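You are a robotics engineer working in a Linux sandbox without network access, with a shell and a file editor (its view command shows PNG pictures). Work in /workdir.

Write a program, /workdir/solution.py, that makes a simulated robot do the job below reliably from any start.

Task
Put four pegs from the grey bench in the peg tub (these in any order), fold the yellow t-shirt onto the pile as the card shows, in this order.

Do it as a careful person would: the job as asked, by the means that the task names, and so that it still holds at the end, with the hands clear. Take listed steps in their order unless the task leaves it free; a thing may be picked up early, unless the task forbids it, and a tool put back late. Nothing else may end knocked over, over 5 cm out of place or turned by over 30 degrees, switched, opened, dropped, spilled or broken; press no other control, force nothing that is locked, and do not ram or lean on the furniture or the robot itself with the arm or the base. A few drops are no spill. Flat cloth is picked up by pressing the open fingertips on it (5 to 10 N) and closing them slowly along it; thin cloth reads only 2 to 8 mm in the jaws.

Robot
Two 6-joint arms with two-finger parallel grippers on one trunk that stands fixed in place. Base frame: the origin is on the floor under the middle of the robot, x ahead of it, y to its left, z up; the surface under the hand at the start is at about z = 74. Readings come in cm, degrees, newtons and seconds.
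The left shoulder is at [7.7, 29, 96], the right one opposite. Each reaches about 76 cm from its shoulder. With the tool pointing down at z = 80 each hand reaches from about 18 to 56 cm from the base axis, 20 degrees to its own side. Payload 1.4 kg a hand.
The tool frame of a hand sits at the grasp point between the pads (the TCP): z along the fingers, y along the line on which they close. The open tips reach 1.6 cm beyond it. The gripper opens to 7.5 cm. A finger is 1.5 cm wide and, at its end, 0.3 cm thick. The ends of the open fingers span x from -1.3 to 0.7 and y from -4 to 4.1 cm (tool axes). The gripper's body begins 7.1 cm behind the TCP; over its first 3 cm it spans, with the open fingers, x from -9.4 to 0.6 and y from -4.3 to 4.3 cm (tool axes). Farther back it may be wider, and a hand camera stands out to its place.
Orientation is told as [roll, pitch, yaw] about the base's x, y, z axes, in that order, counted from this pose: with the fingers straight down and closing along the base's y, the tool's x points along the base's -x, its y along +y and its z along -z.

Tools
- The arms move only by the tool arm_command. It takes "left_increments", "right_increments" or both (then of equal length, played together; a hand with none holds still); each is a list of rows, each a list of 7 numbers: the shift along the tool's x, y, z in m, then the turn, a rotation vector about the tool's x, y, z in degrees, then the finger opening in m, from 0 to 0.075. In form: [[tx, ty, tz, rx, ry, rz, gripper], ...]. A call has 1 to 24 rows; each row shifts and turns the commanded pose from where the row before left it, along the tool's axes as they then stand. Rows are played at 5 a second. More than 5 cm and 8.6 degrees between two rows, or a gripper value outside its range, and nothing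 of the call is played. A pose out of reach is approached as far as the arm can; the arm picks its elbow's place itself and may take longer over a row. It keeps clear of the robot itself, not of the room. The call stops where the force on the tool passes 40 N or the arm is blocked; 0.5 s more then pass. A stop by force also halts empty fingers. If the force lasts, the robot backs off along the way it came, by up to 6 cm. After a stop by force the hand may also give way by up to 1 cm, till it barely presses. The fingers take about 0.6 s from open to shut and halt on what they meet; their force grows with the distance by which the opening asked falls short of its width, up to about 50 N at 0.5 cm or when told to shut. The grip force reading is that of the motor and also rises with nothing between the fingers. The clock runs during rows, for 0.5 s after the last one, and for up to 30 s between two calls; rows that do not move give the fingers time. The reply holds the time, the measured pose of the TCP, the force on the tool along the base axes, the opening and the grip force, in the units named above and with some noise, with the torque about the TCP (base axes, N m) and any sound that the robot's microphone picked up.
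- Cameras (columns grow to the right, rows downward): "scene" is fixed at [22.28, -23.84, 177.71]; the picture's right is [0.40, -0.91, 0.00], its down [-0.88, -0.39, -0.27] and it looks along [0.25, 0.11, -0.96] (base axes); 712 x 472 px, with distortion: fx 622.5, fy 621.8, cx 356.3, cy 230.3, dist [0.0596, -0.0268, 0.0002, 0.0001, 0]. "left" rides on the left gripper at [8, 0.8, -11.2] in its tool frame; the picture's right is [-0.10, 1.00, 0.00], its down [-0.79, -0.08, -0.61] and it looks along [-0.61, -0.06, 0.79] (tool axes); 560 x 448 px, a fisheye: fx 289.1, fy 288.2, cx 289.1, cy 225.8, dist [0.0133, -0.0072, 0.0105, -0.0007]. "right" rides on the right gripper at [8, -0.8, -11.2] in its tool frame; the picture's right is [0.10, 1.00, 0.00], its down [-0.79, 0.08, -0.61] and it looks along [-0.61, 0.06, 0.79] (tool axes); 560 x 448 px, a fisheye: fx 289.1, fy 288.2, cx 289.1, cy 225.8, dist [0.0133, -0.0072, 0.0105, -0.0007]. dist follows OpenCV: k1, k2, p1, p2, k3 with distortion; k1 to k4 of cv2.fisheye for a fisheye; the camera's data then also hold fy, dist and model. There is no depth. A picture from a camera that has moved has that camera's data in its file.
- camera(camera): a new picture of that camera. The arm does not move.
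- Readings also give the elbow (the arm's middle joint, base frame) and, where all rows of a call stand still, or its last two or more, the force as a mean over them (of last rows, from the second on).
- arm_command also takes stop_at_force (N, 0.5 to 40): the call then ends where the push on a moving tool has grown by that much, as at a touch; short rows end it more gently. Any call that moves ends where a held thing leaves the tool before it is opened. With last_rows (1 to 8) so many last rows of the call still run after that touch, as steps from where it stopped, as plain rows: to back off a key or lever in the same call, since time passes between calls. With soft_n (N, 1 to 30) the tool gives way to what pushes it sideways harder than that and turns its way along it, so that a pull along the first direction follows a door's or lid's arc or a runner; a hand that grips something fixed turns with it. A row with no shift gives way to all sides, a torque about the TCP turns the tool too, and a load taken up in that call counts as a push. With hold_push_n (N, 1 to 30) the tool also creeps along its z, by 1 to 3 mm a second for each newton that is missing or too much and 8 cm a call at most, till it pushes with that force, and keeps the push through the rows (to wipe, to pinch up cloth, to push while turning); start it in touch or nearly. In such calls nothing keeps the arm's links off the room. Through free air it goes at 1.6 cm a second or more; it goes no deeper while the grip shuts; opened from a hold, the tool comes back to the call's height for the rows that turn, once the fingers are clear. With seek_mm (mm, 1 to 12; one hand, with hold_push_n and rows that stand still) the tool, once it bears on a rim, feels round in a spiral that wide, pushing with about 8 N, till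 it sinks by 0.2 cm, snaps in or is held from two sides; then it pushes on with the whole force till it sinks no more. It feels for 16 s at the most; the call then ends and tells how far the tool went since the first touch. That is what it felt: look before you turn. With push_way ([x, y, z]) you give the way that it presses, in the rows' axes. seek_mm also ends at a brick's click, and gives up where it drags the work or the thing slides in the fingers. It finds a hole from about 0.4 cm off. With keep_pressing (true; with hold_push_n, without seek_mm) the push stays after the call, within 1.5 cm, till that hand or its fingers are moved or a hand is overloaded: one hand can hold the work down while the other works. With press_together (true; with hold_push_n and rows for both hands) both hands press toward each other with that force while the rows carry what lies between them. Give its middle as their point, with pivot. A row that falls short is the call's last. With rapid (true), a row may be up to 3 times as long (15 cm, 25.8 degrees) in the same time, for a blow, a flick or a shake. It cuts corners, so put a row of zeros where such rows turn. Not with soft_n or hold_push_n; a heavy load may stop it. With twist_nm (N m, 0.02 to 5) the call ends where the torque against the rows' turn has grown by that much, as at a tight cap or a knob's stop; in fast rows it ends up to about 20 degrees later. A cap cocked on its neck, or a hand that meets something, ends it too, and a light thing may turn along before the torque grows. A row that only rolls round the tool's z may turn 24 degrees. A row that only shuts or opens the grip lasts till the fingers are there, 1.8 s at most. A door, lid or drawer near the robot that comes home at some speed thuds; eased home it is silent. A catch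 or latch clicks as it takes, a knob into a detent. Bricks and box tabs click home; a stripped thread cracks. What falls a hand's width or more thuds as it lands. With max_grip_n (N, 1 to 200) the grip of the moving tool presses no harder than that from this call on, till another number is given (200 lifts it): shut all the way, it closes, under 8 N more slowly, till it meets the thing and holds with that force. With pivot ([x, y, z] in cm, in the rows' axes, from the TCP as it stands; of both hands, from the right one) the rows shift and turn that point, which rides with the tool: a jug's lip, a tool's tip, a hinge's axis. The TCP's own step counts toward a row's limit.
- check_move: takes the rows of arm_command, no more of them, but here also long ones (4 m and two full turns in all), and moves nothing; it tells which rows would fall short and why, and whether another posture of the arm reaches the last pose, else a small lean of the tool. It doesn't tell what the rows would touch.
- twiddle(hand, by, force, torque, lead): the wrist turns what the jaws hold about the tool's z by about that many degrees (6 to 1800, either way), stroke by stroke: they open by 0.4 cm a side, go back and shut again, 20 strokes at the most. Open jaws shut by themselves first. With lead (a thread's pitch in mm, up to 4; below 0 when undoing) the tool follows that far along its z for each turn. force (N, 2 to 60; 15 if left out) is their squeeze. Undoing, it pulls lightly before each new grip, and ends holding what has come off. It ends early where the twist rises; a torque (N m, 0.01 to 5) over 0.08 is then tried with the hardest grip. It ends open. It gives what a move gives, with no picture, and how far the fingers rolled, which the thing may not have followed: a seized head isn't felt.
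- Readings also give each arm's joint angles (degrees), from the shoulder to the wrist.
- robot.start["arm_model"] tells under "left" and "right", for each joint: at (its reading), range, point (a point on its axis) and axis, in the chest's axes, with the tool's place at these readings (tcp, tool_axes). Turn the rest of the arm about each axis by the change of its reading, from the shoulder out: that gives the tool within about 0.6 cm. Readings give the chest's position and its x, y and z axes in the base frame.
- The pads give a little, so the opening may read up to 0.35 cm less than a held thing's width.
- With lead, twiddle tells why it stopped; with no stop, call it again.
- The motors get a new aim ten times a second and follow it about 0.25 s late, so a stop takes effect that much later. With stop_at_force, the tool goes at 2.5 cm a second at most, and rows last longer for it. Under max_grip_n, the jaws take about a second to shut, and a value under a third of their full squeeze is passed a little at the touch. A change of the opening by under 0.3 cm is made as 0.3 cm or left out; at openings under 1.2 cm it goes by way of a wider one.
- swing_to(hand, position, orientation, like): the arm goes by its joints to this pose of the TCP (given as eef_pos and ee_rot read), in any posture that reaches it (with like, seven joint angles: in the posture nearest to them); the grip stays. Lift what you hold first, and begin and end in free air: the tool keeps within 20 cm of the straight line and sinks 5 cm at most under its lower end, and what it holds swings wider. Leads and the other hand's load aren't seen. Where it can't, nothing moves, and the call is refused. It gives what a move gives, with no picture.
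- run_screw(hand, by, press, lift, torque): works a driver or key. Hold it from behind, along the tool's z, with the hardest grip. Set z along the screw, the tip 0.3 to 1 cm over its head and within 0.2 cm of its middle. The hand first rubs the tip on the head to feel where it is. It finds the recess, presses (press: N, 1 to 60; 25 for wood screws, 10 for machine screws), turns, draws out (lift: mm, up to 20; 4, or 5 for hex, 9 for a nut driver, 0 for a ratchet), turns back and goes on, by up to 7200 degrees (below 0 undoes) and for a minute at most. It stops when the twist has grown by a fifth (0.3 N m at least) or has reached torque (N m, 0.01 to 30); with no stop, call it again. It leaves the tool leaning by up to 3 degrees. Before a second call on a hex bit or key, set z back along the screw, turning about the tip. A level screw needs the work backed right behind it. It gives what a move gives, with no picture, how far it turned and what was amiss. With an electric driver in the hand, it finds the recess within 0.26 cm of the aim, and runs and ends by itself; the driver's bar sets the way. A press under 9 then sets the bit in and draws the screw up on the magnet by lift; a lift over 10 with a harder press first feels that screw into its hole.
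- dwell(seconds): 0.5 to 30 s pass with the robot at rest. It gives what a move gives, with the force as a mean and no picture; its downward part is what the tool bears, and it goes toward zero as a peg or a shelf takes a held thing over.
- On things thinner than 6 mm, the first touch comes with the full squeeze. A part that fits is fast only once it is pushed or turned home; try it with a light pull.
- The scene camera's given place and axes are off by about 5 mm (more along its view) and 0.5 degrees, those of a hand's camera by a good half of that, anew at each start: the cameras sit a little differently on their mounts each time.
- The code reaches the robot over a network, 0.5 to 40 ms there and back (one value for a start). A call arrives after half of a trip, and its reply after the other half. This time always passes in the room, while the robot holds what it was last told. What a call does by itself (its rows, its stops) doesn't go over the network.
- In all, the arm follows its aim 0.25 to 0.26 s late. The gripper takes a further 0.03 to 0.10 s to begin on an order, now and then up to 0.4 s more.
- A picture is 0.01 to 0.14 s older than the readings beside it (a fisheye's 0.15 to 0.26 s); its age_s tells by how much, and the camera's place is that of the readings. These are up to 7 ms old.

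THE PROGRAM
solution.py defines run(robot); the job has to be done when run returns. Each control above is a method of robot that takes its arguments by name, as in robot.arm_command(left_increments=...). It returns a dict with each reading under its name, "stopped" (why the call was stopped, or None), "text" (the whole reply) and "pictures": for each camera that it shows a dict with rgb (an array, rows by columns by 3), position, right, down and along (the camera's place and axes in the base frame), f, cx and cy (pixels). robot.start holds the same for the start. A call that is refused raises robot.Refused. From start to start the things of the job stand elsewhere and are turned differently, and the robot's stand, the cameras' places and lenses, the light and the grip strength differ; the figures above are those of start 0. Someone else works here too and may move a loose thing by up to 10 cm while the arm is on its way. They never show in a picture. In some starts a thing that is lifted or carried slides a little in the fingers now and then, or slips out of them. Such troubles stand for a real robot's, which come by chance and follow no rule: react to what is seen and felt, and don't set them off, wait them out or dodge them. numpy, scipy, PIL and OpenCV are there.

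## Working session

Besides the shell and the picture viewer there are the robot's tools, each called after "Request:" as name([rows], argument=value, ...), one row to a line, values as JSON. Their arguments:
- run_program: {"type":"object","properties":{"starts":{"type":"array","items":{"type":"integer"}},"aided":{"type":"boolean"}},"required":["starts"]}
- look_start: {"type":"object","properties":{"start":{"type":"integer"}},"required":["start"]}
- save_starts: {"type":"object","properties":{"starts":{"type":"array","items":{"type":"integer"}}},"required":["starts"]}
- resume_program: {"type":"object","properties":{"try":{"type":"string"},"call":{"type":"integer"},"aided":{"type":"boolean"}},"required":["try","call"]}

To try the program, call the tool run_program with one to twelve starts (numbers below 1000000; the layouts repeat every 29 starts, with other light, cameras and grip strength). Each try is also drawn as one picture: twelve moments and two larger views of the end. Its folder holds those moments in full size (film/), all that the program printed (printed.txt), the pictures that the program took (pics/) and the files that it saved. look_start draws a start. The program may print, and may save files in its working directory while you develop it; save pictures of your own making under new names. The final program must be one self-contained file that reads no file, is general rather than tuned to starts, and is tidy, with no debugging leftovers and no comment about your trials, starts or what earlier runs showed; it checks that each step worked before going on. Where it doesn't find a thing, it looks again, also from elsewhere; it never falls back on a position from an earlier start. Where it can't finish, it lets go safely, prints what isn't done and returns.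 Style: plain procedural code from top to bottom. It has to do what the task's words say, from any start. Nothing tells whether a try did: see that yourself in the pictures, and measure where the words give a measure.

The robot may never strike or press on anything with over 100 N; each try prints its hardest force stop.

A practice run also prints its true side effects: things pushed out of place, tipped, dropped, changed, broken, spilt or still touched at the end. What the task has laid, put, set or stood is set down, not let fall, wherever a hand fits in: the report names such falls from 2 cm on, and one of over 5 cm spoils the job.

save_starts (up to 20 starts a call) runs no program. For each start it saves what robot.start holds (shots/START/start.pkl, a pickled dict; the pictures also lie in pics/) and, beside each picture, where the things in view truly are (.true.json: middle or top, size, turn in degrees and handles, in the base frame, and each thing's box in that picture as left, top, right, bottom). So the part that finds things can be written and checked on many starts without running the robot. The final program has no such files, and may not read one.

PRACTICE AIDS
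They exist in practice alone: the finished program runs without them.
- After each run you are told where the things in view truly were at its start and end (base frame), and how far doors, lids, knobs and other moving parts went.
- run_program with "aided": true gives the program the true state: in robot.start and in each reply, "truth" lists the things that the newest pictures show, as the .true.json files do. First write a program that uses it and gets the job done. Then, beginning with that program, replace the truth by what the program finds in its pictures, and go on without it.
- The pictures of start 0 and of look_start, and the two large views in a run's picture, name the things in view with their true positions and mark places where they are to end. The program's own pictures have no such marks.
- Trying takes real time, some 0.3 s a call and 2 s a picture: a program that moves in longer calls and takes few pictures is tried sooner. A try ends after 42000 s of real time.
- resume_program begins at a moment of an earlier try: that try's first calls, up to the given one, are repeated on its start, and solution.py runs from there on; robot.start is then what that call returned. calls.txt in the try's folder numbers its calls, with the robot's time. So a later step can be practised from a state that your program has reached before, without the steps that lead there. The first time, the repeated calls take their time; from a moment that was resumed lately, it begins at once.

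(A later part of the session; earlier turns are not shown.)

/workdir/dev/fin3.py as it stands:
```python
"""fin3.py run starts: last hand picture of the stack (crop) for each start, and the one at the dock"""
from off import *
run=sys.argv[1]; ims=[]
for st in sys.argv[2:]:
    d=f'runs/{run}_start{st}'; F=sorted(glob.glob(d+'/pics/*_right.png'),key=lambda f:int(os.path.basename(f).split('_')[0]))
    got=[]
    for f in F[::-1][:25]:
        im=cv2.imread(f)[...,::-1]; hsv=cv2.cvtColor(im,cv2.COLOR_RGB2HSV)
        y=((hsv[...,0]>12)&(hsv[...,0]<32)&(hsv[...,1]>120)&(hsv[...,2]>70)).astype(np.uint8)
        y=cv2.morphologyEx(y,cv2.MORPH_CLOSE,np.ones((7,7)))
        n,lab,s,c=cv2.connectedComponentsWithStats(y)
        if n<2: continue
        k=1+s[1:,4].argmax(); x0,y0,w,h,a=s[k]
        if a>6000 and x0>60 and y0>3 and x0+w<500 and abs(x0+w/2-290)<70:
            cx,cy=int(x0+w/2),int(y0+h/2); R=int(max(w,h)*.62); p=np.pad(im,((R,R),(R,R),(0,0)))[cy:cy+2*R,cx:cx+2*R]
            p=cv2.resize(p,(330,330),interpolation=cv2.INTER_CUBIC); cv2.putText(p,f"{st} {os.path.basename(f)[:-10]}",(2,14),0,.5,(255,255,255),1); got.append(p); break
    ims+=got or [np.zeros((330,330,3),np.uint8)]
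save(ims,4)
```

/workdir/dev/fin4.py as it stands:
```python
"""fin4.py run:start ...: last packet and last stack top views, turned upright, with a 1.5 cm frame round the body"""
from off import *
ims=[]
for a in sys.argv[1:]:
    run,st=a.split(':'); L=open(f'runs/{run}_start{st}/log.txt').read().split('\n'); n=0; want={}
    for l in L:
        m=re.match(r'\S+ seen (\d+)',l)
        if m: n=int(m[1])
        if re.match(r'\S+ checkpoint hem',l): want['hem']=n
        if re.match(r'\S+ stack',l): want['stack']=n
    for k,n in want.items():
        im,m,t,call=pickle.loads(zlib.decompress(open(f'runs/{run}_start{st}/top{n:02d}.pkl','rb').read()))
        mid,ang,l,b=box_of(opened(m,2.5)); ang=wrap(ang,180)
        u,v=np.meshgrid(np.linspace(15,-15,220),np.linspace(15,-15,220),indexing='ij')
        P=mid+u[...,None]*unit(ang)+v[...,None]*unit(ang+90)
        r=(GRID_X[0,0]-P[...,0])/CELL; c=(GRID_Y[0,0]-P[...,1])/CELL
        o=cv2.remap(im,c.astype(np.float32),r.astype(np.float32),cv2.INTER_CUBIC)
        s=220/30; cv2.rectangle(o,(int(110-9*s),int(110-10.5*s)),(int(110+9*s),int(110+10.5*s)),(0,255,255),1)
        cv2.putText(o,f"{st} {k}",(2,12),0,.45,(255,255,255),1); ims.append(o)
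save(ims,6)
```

Request:
run_program(starts=[1038,1039,1040,1041,1042,1043,1044,1045,1046,1047])

```text
start 1038: the program ran to its end; ended at 893 s after 596 calls; force stops 0; side effects: none; picture: runs/066_start1038/film.png
truly, at the start (base frame, cm): peg middle [53.8, -0.9, 74.8], turned 29.0 degrees; peg tub middle [44.5, 16.0, 76.3], turned -90.0 degrees; peg middle [30.0, 23.8, 74.8], turned -14.0 degrees; peg middle [32.8, 10.3, 74.8], turned 92.0 degrees; peg middle [41.6, 27.3, 74.8], turned -176.0 degrees; yellow t-shirt middle [48.2, -28.5, 76.2], its own corners (two of the hem, then the upper outer ends) [[42.7, -29.5, 74.3], [48.7, -28.1, 74.2], [49.8, -35.4, 74.1], [46.9, -16.3, 74.2]], the middle of its top edge [53.5, -26.3, 74.2], 22% lying open
truly, at the end (base frame, cm): peg middle [44.0, 15.6, 75.2], turned 160.0 degrees; peg tub middle [43.8, 15.3, 76.3], turned -89.0 degrees; peg middle [43.4, 13.9, 75.2], turned -17.0 degrees; peg middle [44.5, 17.1, 75.2], turned 160.0 degrees; peg middle [43.5, 14.1, 76.8], turned -16.0 degrees; yellow t-shirt middle [40.5, -53.4, 79.7], its own corners (two of the hem, then the upper outer ends) [[49.4, -46.6, 79.0], [45.0, -58.2, 80.8], [45.3, -56.2, 80.6], [43.9, -56.0, 79.4]], the middle of its top edge [51.7, -55.2, 78.5], 28% lying open; folded green t-shirt middle [41.3, -53.5, 77.1], turned -88.0 degrees; folded blue t-shirt middle [41.6, -53.9, 75.0], turned -89.0 degrees

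start 1039: the program ran to its end; ended at 1078 s after 694 calls; force stops 0; side effects: none; picture: runs/066_start1039/film.png
truly, at the start (base frame, cm): peg middle [44.4, 16.3, 74.8], turned -101.0 degrees; peg tub middle [56.3, 18.5, 76.3], turned -30.0 degrees; peg middle [40.5, 26.1, 74.8], turned -2.0 degrees; peg middle [42.6, 7.0, 74.8], turned -13.0 degrees; peg middle [37.3, 13.4, 74.8], turned -8.0 degrees; yellow t-shirt middle [56.8, -26.3, 76.2], its own corners (two of the hem, then the upper outer ends) [[52.1, -29.3, 74.3], [57.1, -25.7, 74.2], [60.9, -32.0, 74.1], [50.9, -15.5, 74.2]], the middle of its top edge [60.9, -22.2, 74.2], 22% lying open
truly, at the end (base frame, cm): peg middle [57.1, 17.8, 75.2], turned 141.0 degrees; peg tub middle [57.1, 18.1, 76.3], turned -27.0 degrees; peg middle [55.8, 16.5, 75.2], turned -36.0 degrees; peg middle [56.6, 18.3, 76.8], turned -44.0 degrees; peg middle [55.8, 16.3, 76.8], turned -37.0 degrees; yellow t-shirt middle [54.7, -51.7, 79.9], its own corners (two of the hem, then the upper outer ends) [[62.6, -53.3, 79.4], [62.4, -59.2, 78.9], [57.0, -59.0, 79.7], [57.2, -53.2, 80.0]], the middle of its top edge [64.2, -55.6, 79.2], 25% lying open

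start 1040: the program ran to its end; ended at 1708 s after 1072 calls; force stops 0; side effects: none; picture: runs/066_start1040/film.png
truly, at the start (base frame, cm): peg middle [39.3, 17.2, 74.8], turned -3.0 degrees; peg tub middle [64.1, 15.0, 76.3], turned -42.0 degrees; peg middle [44.5, 1.8, 74.8], turned 16.0 degrees; peg middle [34.0, 27.6, 74.8], turned -4.0 degrees; peg middle [45.6, 11.1, 74.8], turned 21.0 degrees; yellow t-shirt middle [51.1, -14.3, 76.2], its own corners (two of the hem, then the upper outer ends) [[47.1, -18.2, 74.3], [51.3, -13.6, 74.2], [56.2, -19.1, 74.1], [43.1, -4.9, 74.2]], the middle of its top edge [54.3, -9.5, 74.2], 22% lying open
truly, at the end (base frame, cm): peg middle [63.7, 17.7, 75.2], turned 11.0 degrees; peg tub middle [64.2, 15.6, 76.3], turned -29.0 degrees; peg middle [64.9, 15.3, 75.2], turned 9.0 degrees; peg middle [63.6, 17.9, 76.8], turned 12.0 degrees; peg middle [62.8, 14.5, 77.1], turned 105.0 degrees; yellow t-shirt middle [50.1, -49.1, 79.8], its own corners (two of the hem, then the upper outer ends) [[55.0, -44.9, 78.9], [59.1, -56.9, 79.2], [55.8, -46.0, 78.9], [52.8, -48.0, 79.9]], the middle of its top edge [61.0, -46.7, 78.9], 29% lying open

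start 1041: the program ran to its end; ended at 1301 s after 798 calls; force stops 0; side effects: none; picture: runs/066_start1041/film.png
truly, at the start (base frame, cm): peg middle [38.5, 22.7, 74.8], turned -11.0 degrees; peg tub middle [60.9, 6.8, 76.3], turned 119.0 degrees; peg middle [38.0, 17.4, 74.8], turned 2.0 degrees; peg middle [50.1, 25.7, 74.8], turned 71.0 degrees; peg middle [47.3, 14.7, 74.8], turned -35.0 degrees; yellow t-shirt middle [58.2, -25.7, 76.2], its own corners (two of the hem, then the upper outer ends) [[52.7, -26.5, 74.3], [58.7, -25.3, 74.2], [59.6, -32.6, 74.1], [57.2, -13.5, 74.2]], the middle of its top edge [63.6, -23.7, 74.2], 22% lying open
truly, at the end (base frame, cm): peg middle [62.2, 8.3, 75.2], turned -21.0 degrees; peg tub middle [61.5, 6.8, 76.3], turned 117.0 degrees; peg middle [60.5, 5.9, 75.2], turned -34.0 degrees; peg middle [61.6, 8.1, 76.8], turned -26.0 degrees; peg middle [60.1, 5.7, 76.8], turned -41.0 degrees; yellow t-shirt middle [49.6, -57.8, 79.8], its own corners (two of the hem, then the upper outer ends) [[52.8, -57.6, 79.5], [54.7, -61.5, 79.3], [57.1, -58.9, 79.6], [55.4, -56.1, 78.2]], the middle of its top edge [62.3, -57.1, 78.3], 28% lying open

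start 1042: the program ran to its end; ended at 307 s after 222 calls; force stops 0; side effects: none; picture: runs/066_start1042/film.png
truly, at the start (base frame, cm): peg middle [41.7, -26.6, 74.8], turned -33.0 degrees; peg tub middle [65.5, -30.6, 76.3], turned -64.0 degrees; peg middle [49.2, -33.4, 74.8], turned -57.0 degrees; peg middle [40.5, -16.4, 74.8], turned -125.0 degrees; peg middle [47.4, -13.9, 74.8], turned -47.0 degrees; yellow t-shirt middle [28.9, -52.9, 76.2], its own corners (two of the hem, then the upper outer ends) [[23.4, -52.1, 74.3], [29.6, -52.7, 74.2], [28.2, -59.9, 74.1], [31.7, -40.9, 74.2]], the middle of its top edge [34.7, -52.5, 74.2], 22% lying open; folded green t-shirt middle [6.3, -70.3, 77.1], turned -130.0 degrees; folding card middle [51.2, -79.5, 87.3], turned -119.0 degrees
truly, at the end (base frame, cm): peg middle [65.6, -29.5, 75.2], turned -1.0 degrees; peg tub middle [65.5, -30.5, 76.3], turned -64.0 degrees; peg middle [65.3, -32.1, 75.2], turned 0.0 degrees; peg middle [66.4, -29.6, 76.8], turned 179.0 degrees; peg middle [64.9, -31.8, 76.8], turned -1.0 degrees; yellow t-shirt middle [28.9, -52.9, 76.2], its own corners (two of the hem, then the upper outer ends) [[23.4, -52.1, 74.3], [29.6, -52.7, 74.2], [28.2, -59.9, 74.1], [31.7, -40.9, 74.2]], the middle of its top edge [34.7, -52.5, 74.2], 22% lying open
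Stopped, as too little of the bench lies within reach of both hands. Not done: fold the shirt; lay it on the pile.

start 1043: the program ran to its end; ended at 827 s after 560 calls; force stops 0; side effects: none; picture: runs/066_start1043/film.png
truly, at the start (base frame, cm): peg middle [54.3, 23.5, 74.8], turned -125.0 degrees; peg tub middle [54.6, 43.3, 76.3], turned -12.0 degrees; peg middle [40.1, 18.8, 74.8], turned 12.0 degrees; peg middle [40.4, 44.7, 74.8], turned -2.0 degrees; peg middle [37.6, 33.5, 74.8], turned 20.0 degrees; yellow t-shirt middle [57.5, 1.4, 76.2], its own corners (two of the hem, then the upper outer ends) [[52.1, 0.0, 74.3], [58.0, 2.0, 74.2], [59.7, -5.2, 74.1], [55.1, 13.5, 74.1]], the middle of its top edge [62.6, 4.1, 74.2], 22% lying open; folded green t-shirt middle [48.8, -29.2, 77.1], turned -94.0 degrees; folded blue t-shirt middle [48.6, -30.5, 75.0], turned -97.0 degrees
truly, at the end (base frame, cm): peg middle [54.3, 45.0, 75.2], turned 13.0 degrees; peg tub middle [54.6, 43.3, 76.3], turned -12.0 degrees; peg middle [55.0, 42.3, 75.2], turned -164.0 degrees; peg middle [54.3, 45.1, 76.8], turned 15.0 degrees; peg middle [55.0, 42.4, 76.8], turned 16.0 degrees; yellow t-shirt middle [49.4, -28.9, 79.4], its own corners (two of the hem, then the upper outer ends) [[55.4, -23.8, 79.2], [53.4, -39.4, 79.2], [55.8, -31.6, 78.3], [56.2, -26.4, 78.6]], the middle of its top edge [60.5, -29.4, 76.4], 30% lying open

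start 1044: the program crashed; ended at 3043 s after 1827 calls; force stops 0; side effects: wash pile was pushed out of place; wash tee is still touched; picture: runs/066_start1044/film.png
truly, at the start (base frame, cm): peg middle [39.5, -3.7, 74.8], turned -45.0 degrees; peg tub middle [59.6, 7.1, 76.3], turned 25.0 degrees; peg middle [34.8, 4.5, 74.8], turned -1.0 degrees; peg middle [43.5, 14.0, 74.8], turned 28.0 degrees; peg middle [33.0, 10.7, 74.8], turned 17.0 degrees; yellow t-shirt middle [53.1, -33.8, 76.2], its own corners (two of the hem, then the upper outer ends) [[49.2, -37.7, 74.3], [53.3, -33.1, 74.2], [58.3, -38.5, 74.1], [45.1, -24.5, 74.2]], the middle of its top edge [56.2, -29.0, 74.2], 22% lying open
truly, at the end (base frame, cm): peg middle [66.4, 29.4, 75.2], turned -24.0 degrees; peg tub middle [65.7, 27.4, 76.3], turned 24.0 degrees; peg middle [65.2, 25.5, 75.2], turned -13.0 degrees; peg middle [65.6, 28.0, 75.2], turned -24.0 degrees; peg middle [64.6, 26.9, 76.7], turned -23.0 degrees; yellow t-shirt middle [58.6, -31.3, 93.5], its own corners (two of the hem, then the upper outer ends) [[55.3, -32.2, 85.6], [60.1, -35.9, 86.1], [61.9, -37.5, 86.9], [58.2, -32.3, 88.2]], the middle of its top edge [59.6, -30.4, 82.0], 10% lying open; folded green t-shirt middle [48.6, -35.8, 77.1], turned -66.0 degrees; folded blue t-shirt middle [48.8, -36.8, 75.0], turned -69.0 degrees; folding card middle [81.1, -25.4, 87.3], turned -76.0 degrees
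Traceback (most recent call last):
  File "solution.py", line 2335, in run
    if not stack_shirt():
           ~~~~~~~~~~~^^
  File "solution.py", line 2302, in stack_shirt
    put_on_pile(fold, collar)
    ~~~~~~~~~~~^^^^^^^^^^^^^^
  File "solution.py", line 2174, in put_on_pile
    move(over, step=3, rest=3)
    ~~~~^^^^^^^^^^^^^^^^^^^^^^
  File "solution.py", line 358, in move
    reply = state["reply"] = state["robot"].arm_command(**rows, **options)
                             ~~~~~~~~~~~~~~~~~~~~~~~~~~^^^^^^^^^^^^^^^^^^^
  File "solution.py", line 2384, in call
    if time.time() - T0 > LIMIT: raise TimeoutError
                                 ^^^^^^^^^^^^^^^^^^
TimeoutError

start 1045: the program ran to its end; ended at 1074 s after 696 calls; force stops 0; side effects: none; picture: runs/066_start1045/film.png
truly, at the start (base frame, cm): peg middle [68.5, -7.5, 74.8], turned -54.0 degrees; peg tub middle [52.6, -13.1, 76.3], turned -148.0 degrees; peg middle [38.6, 0.4, 74.8], turned -15.0 degrees; peg middle [33.0, -13.2, 74.8], turned -1.0 degrees; peg middle [48.5, 5.4, 74.8], turned -8.0 degrees; yellow t-shirt middle [56.3, -35.1, 76.2], its own corners (two of the hem, then the upper outer ends) [[51.2, -37.3, 74.3], [56.8, -34.6, 74.2], [59.4, -41.4, 74.1], [52.3, -23.5, 74.2]], the middle of its top edge [61.0, -31.8, 74.2], 22% lying open
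truly, at the end (base frame, cm): peg middle [52.2, -12.6, 75.2], turned 22.0 degrees; peg tub middle [52.7, -13.5, 76.3], turned -145.0 degrees; peg middle [53.6, -14.8, 75.2], turned 27.0 degrees; peg middle [52.0, -12.5, 76.8], turned 21.0 degrees; peg middle [53.8, -14.7, 76.8], turned 27.0 degrees; yellow t-shirt middle [48.5, -71.8, 79.5], its own corners (two of the hem, then the upper outer ends) [[60.7, -64.6, 74.6], [49.3, -80.7, 78.8], [54.1, -76.1, 78.3], [48.3, -76.2, 79.8]], the middle of its top edge [60.1, -75.3, 78.3], 30% lying open

start 1046: the program ran to its end; ended at 1761 s after 1104 calls; force stops 0; side effects: peg was let fall 2 cm into its place; picture: runs/066_start1046/film.png
truly, at the start (base frame, cm): peg middle [31.3, -7.6, 74.8], turned 25.0 degrees; peg tub middle [55.0, 8.1, 76.3], turned -20.0 degrees; peg middle [31.5, 12.8, 74.8], turned 35.0 degrees; peg middle [31.4, 0.2, 74.8], turned 31.0 degrees; peg middle [41.6, 7.3, 74.8], turned -37.0 degrees; yellow t-shirt middle [50.2, -29.7, 76.2], its own corners (two of the hem, then the upper outer ends) [[46.2, -33.6, 74.3], [50.4, -29.0, 74.2], [55.3, -34.5, 74.1], [42.3, -20.3, 74.2]], the middle of its top edge [53.4, -24.9, 74.2], 22% lying open
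truly, at the end (base frame, cm): peg middle [56.5, 9.2, 75.2], turned 167.0 degrees; peg tub middle [56.6, 8.5, 76.3], turned -5.0 degrees; peg middle [56.0, 6.8, 75.2], turned 168.0 degrees; peg middle [56.4, 9.2, 76.8], turned -8.0 degrees; peg middle [56.8, 7.1, 76.8], turned 172.0 degrees; yellow t-shirt middle [46.2, -62.6, 80.1], its own corners (two of the hem, then the upper outer ends) [[54.5, -62.1, 79.8], [55.0, -68.5, 78.3], [47.4, -66.6, 80.5], [47.8, -63.3, 79.6]], the middle of its top edge [55.9, -63.0, 78.3], 24% lying open

start 1047: the program ran to its end; ended at 1250 s after 797 calls; force stops 0; side effects: none; picture: runs/066_start1047/film.png
truly, at the start (base frame, cm): peg middle [36.1, 33.8, 74.8], turned 179.0 degrees; peg tub middle [60.3, 27.9, 76.3], turned -93.0 degrees; peg middle [38.6, 14.1, 74.8], turned 9.0 degrees; peg middle [37.8, 10.0, 74.8], turned 0.0 degrees; peg middle [53.9, 7.4, 74.8], turned -136.0 degrees; yellow t-shirt middle [48.7, -6.7, 76.2], its own corners (two of the hem, then the upper outer ends) [[43.2, -6.7, 74.3], [49.3, -6.4, 74.2], [49.1, -13.7, 74.1], [49.6, 5.6, 74.2]], the middle of its top edge [54.4, -5.5, 74.2], 22% lying open
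truly, at the end (base frame, cm): peg middle [60.3, 29.5, 75.2], turned -4.0 degrees; peg tub middle [60.3, 27.9, 76.3], turned -93.0 degrees; peg middle [60.3, 27.0, 75.2], turned -2.0 degrees; peg middle [60.6, 29.3, 76.8], turned 177.0 degrees; peg middle [60.4, 26.6, 76.8], turned 178.0 degrees; yellow t-shirt middle [44.8, -49.7, 79.7], its own corners (two of the hem, then the upper outer ends) [[53.4, -46.7, 78.6], [49.7, -54.9, 79.7], [46.0, -52.6, 79.4], [49.6, -48.9, 80.0]], the middle of its top edge [55.8, -53.3, 78.3], 28% lying open; folded green t-shirt middle [46.2, -51.5, 77.1], turned -109.0 degrees; folded blue t-shirt middle [45.9, -52.0, 75.0], turned -110.0 degrees
```

```bash
cd /workdir && cp tmp/final_066.py solution.py && diff -rq src tmp/src_066; python3 -c "import ast;ast.parse(open('solution.py').read());print('parses')"; wc -l solution.py; grep -n -E "[^.]log\(|#dev|pickle|[^_a-z]open\(|checkpoint|truth|tell\(|keep\(|traceback|Counted|LIMIT" solution.py; grep -n "^MOST_LAYS" solution.py; for s in 1038 1039 1040 1041 1043 1044 1045 1046 1047; do echo "== $s"; grep -E " neat | out \[|edges of stack|verdict|trouble|left the tool" runs/066_start$s/log.txt | cut -d' ' -f2- | cut -c1-90 | tr '\n' ';'; echo; done; timeout 40 python3 dev/fin3.py 066 1038 1039 1040 1041 1043 1045 1046 1047; cp tmp/s.png tmp/s2.png; timeout 40 python3 dev/fin4.py 066:10{38,39,40,41,43,45,46,47}
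```

```text
parses
2278 solution.py
47:MOST_LAYS = 100
== 1038
neat [21.2,19.8] 89.1;out [0.2,0.8] [1.2,1.0] flaps [0.8,1.5];edges of stack [-10.9,-8.9] [11.2,9.8];neat [21.6,19.0] 91.5;out [0.8,0.5] [1.2,0.8] flaps [0.2,0.5];out [0.7,0.7] [1.2,0.6] flaps [0.5,0.5];verdict True;
== 1039
neat [19.5,18.5] 88.8;out [1.0,0.7] [2.2,0.5] flaps [0.5,0.0];edges of stack [-10.6,-8.6] [11.0,9.5];neat [20.2,18.2] 88.4;out [0.8,1.0] [1.5,0.5] flaps [0.8,0.2];out [0.8,0.7] [1.6,0.6] flaps [0.5,0.2];verdict True;
== 1040
neat [20.5,19.7] 90.5;out [0.5,1.1] [0.9,0.7] flaps [1.0,0.5];edges of stack [-10.1,-10.7] [11.3,9.4];neat [21.0,19.9] 88.9;out [0.9,1.1] [1.1,0.7] flaps [0.8,0.2];out [0.8,1.1] [1.0,0.8] flaps [1.0,0.5];verdict True;
== 1041
trouble there is no clear way for the hands;neat [18.2,18.2] 89.5;out [1.2,0.6] [0.8,0.8] flaps [0.5,0.8];edges of stack [-10.9,-8.4] [12.1,9.6];neat [22.2,18.2] 89.9;out [0.8,1.0] [1.8,0.5] flaps [0.8,0.2];out [0.8,1.3] [1.5,0.5] flaps [1.2,0.2];verdict True;
== 1043
trouble a peg was missed;neat [20.1,18.6] 91.5;out [0.6,0.6] [0.9,0.6] flaps [0.5,0.2];edges of stack [-9.8,-10.0] [11.6,9.8];neat [21.1,19.8] 87.7;out [0.8,1.4] [1.0,0.5] flaps [1.5,0.0];out [0.8,1.4] [1.0,0.5] flaps [1.5,0.0];verdict True;
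== 1044
neat [19.1,18.5] 92.3;out [0.5,1.5] [0.4,0.8] flaps [1.8,0.8];STOP stopped in row 11 (right hand): the held thing left the tool; the commanded pose is n;trouble stopped in row 11 (right hand): the held thing left the tool; the commanded pose i;neat [18.8,18.5] 94.2;out [0.8,1.0] [0.5,0.5] flaps [1.0,0.2];
== 1045
neat [20.8,19.9] 89.2;out [0.5,1.0] [1.2,0.7] flaps [0.8,0.5];edges of stack [-11.3,-9.6] [10.3,10.5];neat [21.2,20.0] 90.3;out [0.5,0.8] [1.2,1.0] flaps [0.5,1.0];out [0.8,1.0] [1.0,0.9] flaps [0.8,0.5];verdict True;
== 1046
STOP stopped in row 13 (left hand): the held thing left the tool; the commanded pose is no;trouble stopped in row 13 (left hand): the held thing left the tool; the commanded pose is;neat [24.3,17.7] 86.0;neat [21.0,17.5] 87.4;out [1.2,0.8] [2.0,0.5] flaps [1.0,0.0];edges of stack [-11.0,-8.8] [9.0,9.0];neat [20.2,17.2] 89.7;out [0.8,0.8] [1.2,0.8] flaps [0.5,0.5];out [0.7,0.5] [1.2,0.8] flaps [0.2,0.8];verdict True;
== 1047
neat [21.0,19.5] 93.5;out [0.5,1.0] [0.8,0.8] flaps [0.5,0.5];edges of stack [-10.9,-8.8] [11.9,9.8];neat [22.3,18.7] 92.8;out [0.7,0.7] [1.6,0.6] flaps [0.5,0.2];out [1.0,0.7] [1.6,0.5] flaps [0.5,0.0];verdict True;
```

View /workdir/tmp/s2.png

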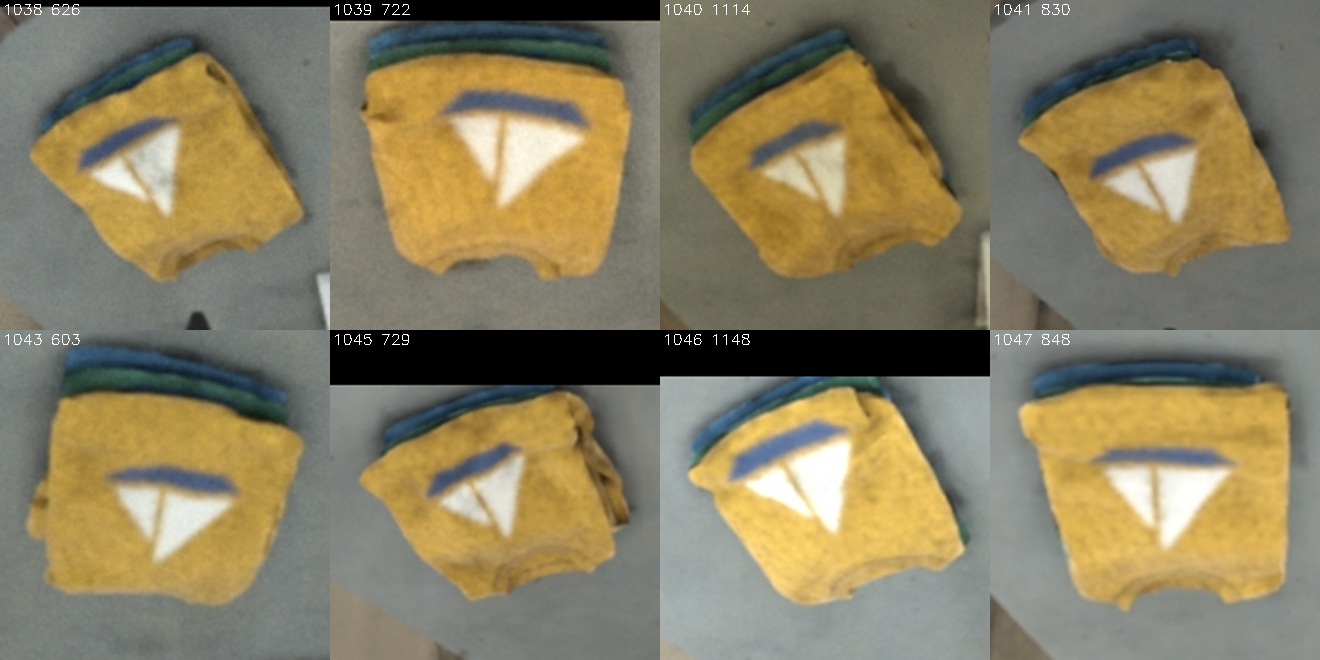

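View /workdir/tmp/s.png

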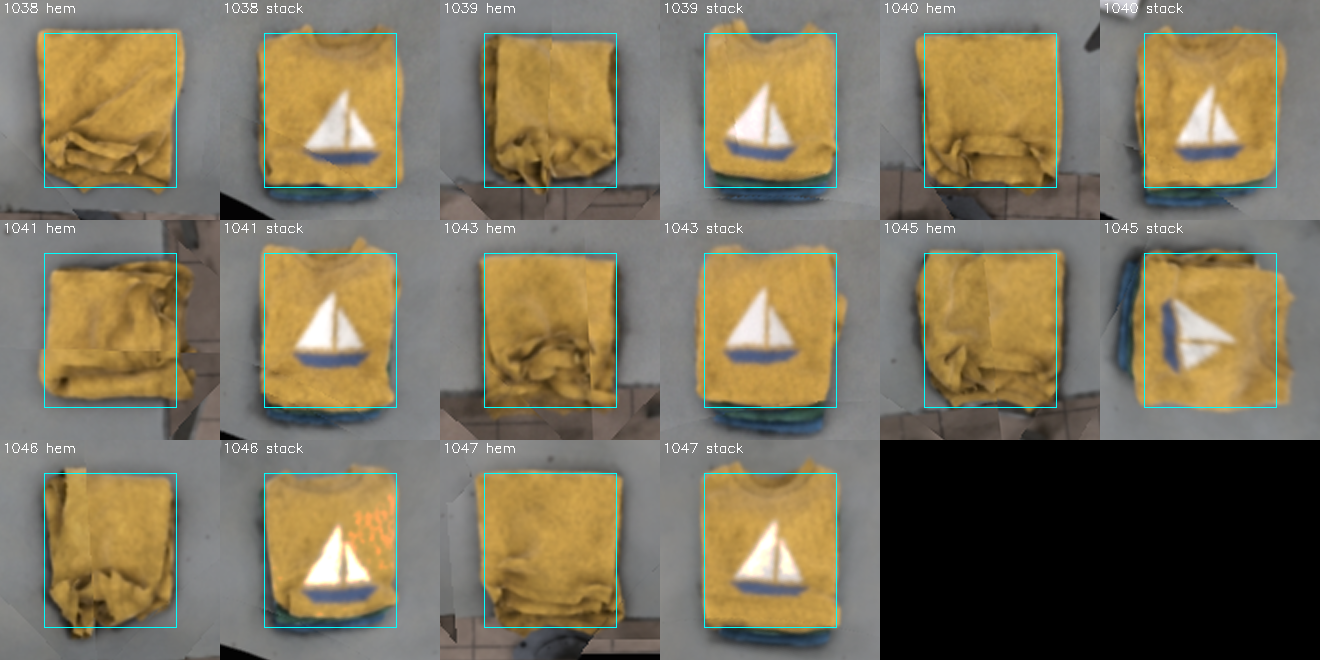

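```bash
cd /workdir && for s in 1044 1046; do echo "== $s"; grep -n -E "checkpoint pegs|left the tool" runs/066_start$s/log.txt | cut -c1-120; grep -B3 -m1 "left the tool" runs/066_start$s/log.txt | cut -c1-110; done; cmp solution.py tmp/final_066.py && echo "tidy file in place"
```

```text
== 1044
29:211:300/375 checkpoint pegs
295:976:1577/6091 STOP stopped in row 11 (right hand): the held thing left the tool; the commanded pose is now the measu
296:976:1577/6091 trouble stopped in row 11 (right hand): the held thing left the tool; the commanded pose is now the me
973:1571/6044 press [0.1,0.1,0.3,1.1,3.2]
974:1572/6052 press [0.4,0.4,0.9,1.1,7.2]
975:1573/6065 shut 0.2 0.2
976:1577/6091 STOP stopped in row 11 (right hand): the held thing left the tool; the commanded pose is now the
== 1046
37:231:317/360 STOP stopped in row 13 (left hand): the held thing left the tool; the commanded pose is now the measured 
40:238:325/367 trouble stopped in row 13 (left hand): the held thing left the tool; the commanded pose is now the measur
41:238:325/367 checkpoint pegs
224:300/343 pegs 4
224:300/343 spread at [65.8,1.8] 180.0 1.899999976158142
230:314/355 rim left 0.3 [53.9,10.1] [65.0,31.0] [-21.3,43.4,93.3,33.9,86.4,-111.0]
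231:317/360 STOP stopped in row 13 (left hand): the held thing left the tool; the commanded pose is now the me
tidy file in place
```

```bash
cd /workdir; ls -la solution.py; cmp solution.py tmp/final_066.py && echo same; wc -l solution.py; python3 -c "import ast;ast.parse(open('solution.py').read());print('parses')"; ls
```

```text
-rw-r--r-- 1 agent agent 109219 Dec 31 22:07 solution.py
same
2278 solution.py
parses
dev
pics
runs
shots
solution.py
src
start0
tmp
```

```bash
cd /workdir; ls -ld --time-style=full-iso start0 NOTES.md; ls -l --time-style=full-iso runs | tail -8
```

```text
-rw-r--r-- 1 agent agent 8790 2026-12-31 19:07:40.122540441 +0000 NOTES.md
drwxr-xr-x 3 agent agent 4096 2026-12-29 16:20:37.625010917 +0000 start0
drwxr-xr-x 4 agent agent 4096 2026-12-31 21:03:56.070795406 +0000 066_start1040
drwxr-xr-x 4 agent agent 4096 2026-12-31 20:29:26.486719765 +0000 066_start1041
drwxr-xr-x 4 agent agent 4096 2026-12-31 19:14:28.466555366 +0000 066_start1042
drwxr-xr-x 4 agent agent 4096 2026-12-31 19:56:15.386646992 +0000 066_start1043
drwxr-xr-x 4 agent agent 4096 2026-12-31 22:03:32.446926120 +0000 066_start1044
drwxr-xr-x 4 agent agent 4096 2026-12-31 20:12:34.506682778 +0000 066_start1045
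drwxr-xr-x 4 agent agent 4096 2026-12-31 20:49:44.474764281 +0000 066_start1046
drwxr-xr-x 4 agent agent 4096 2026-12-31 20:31:24.294724071 +0000 066_start1047
```

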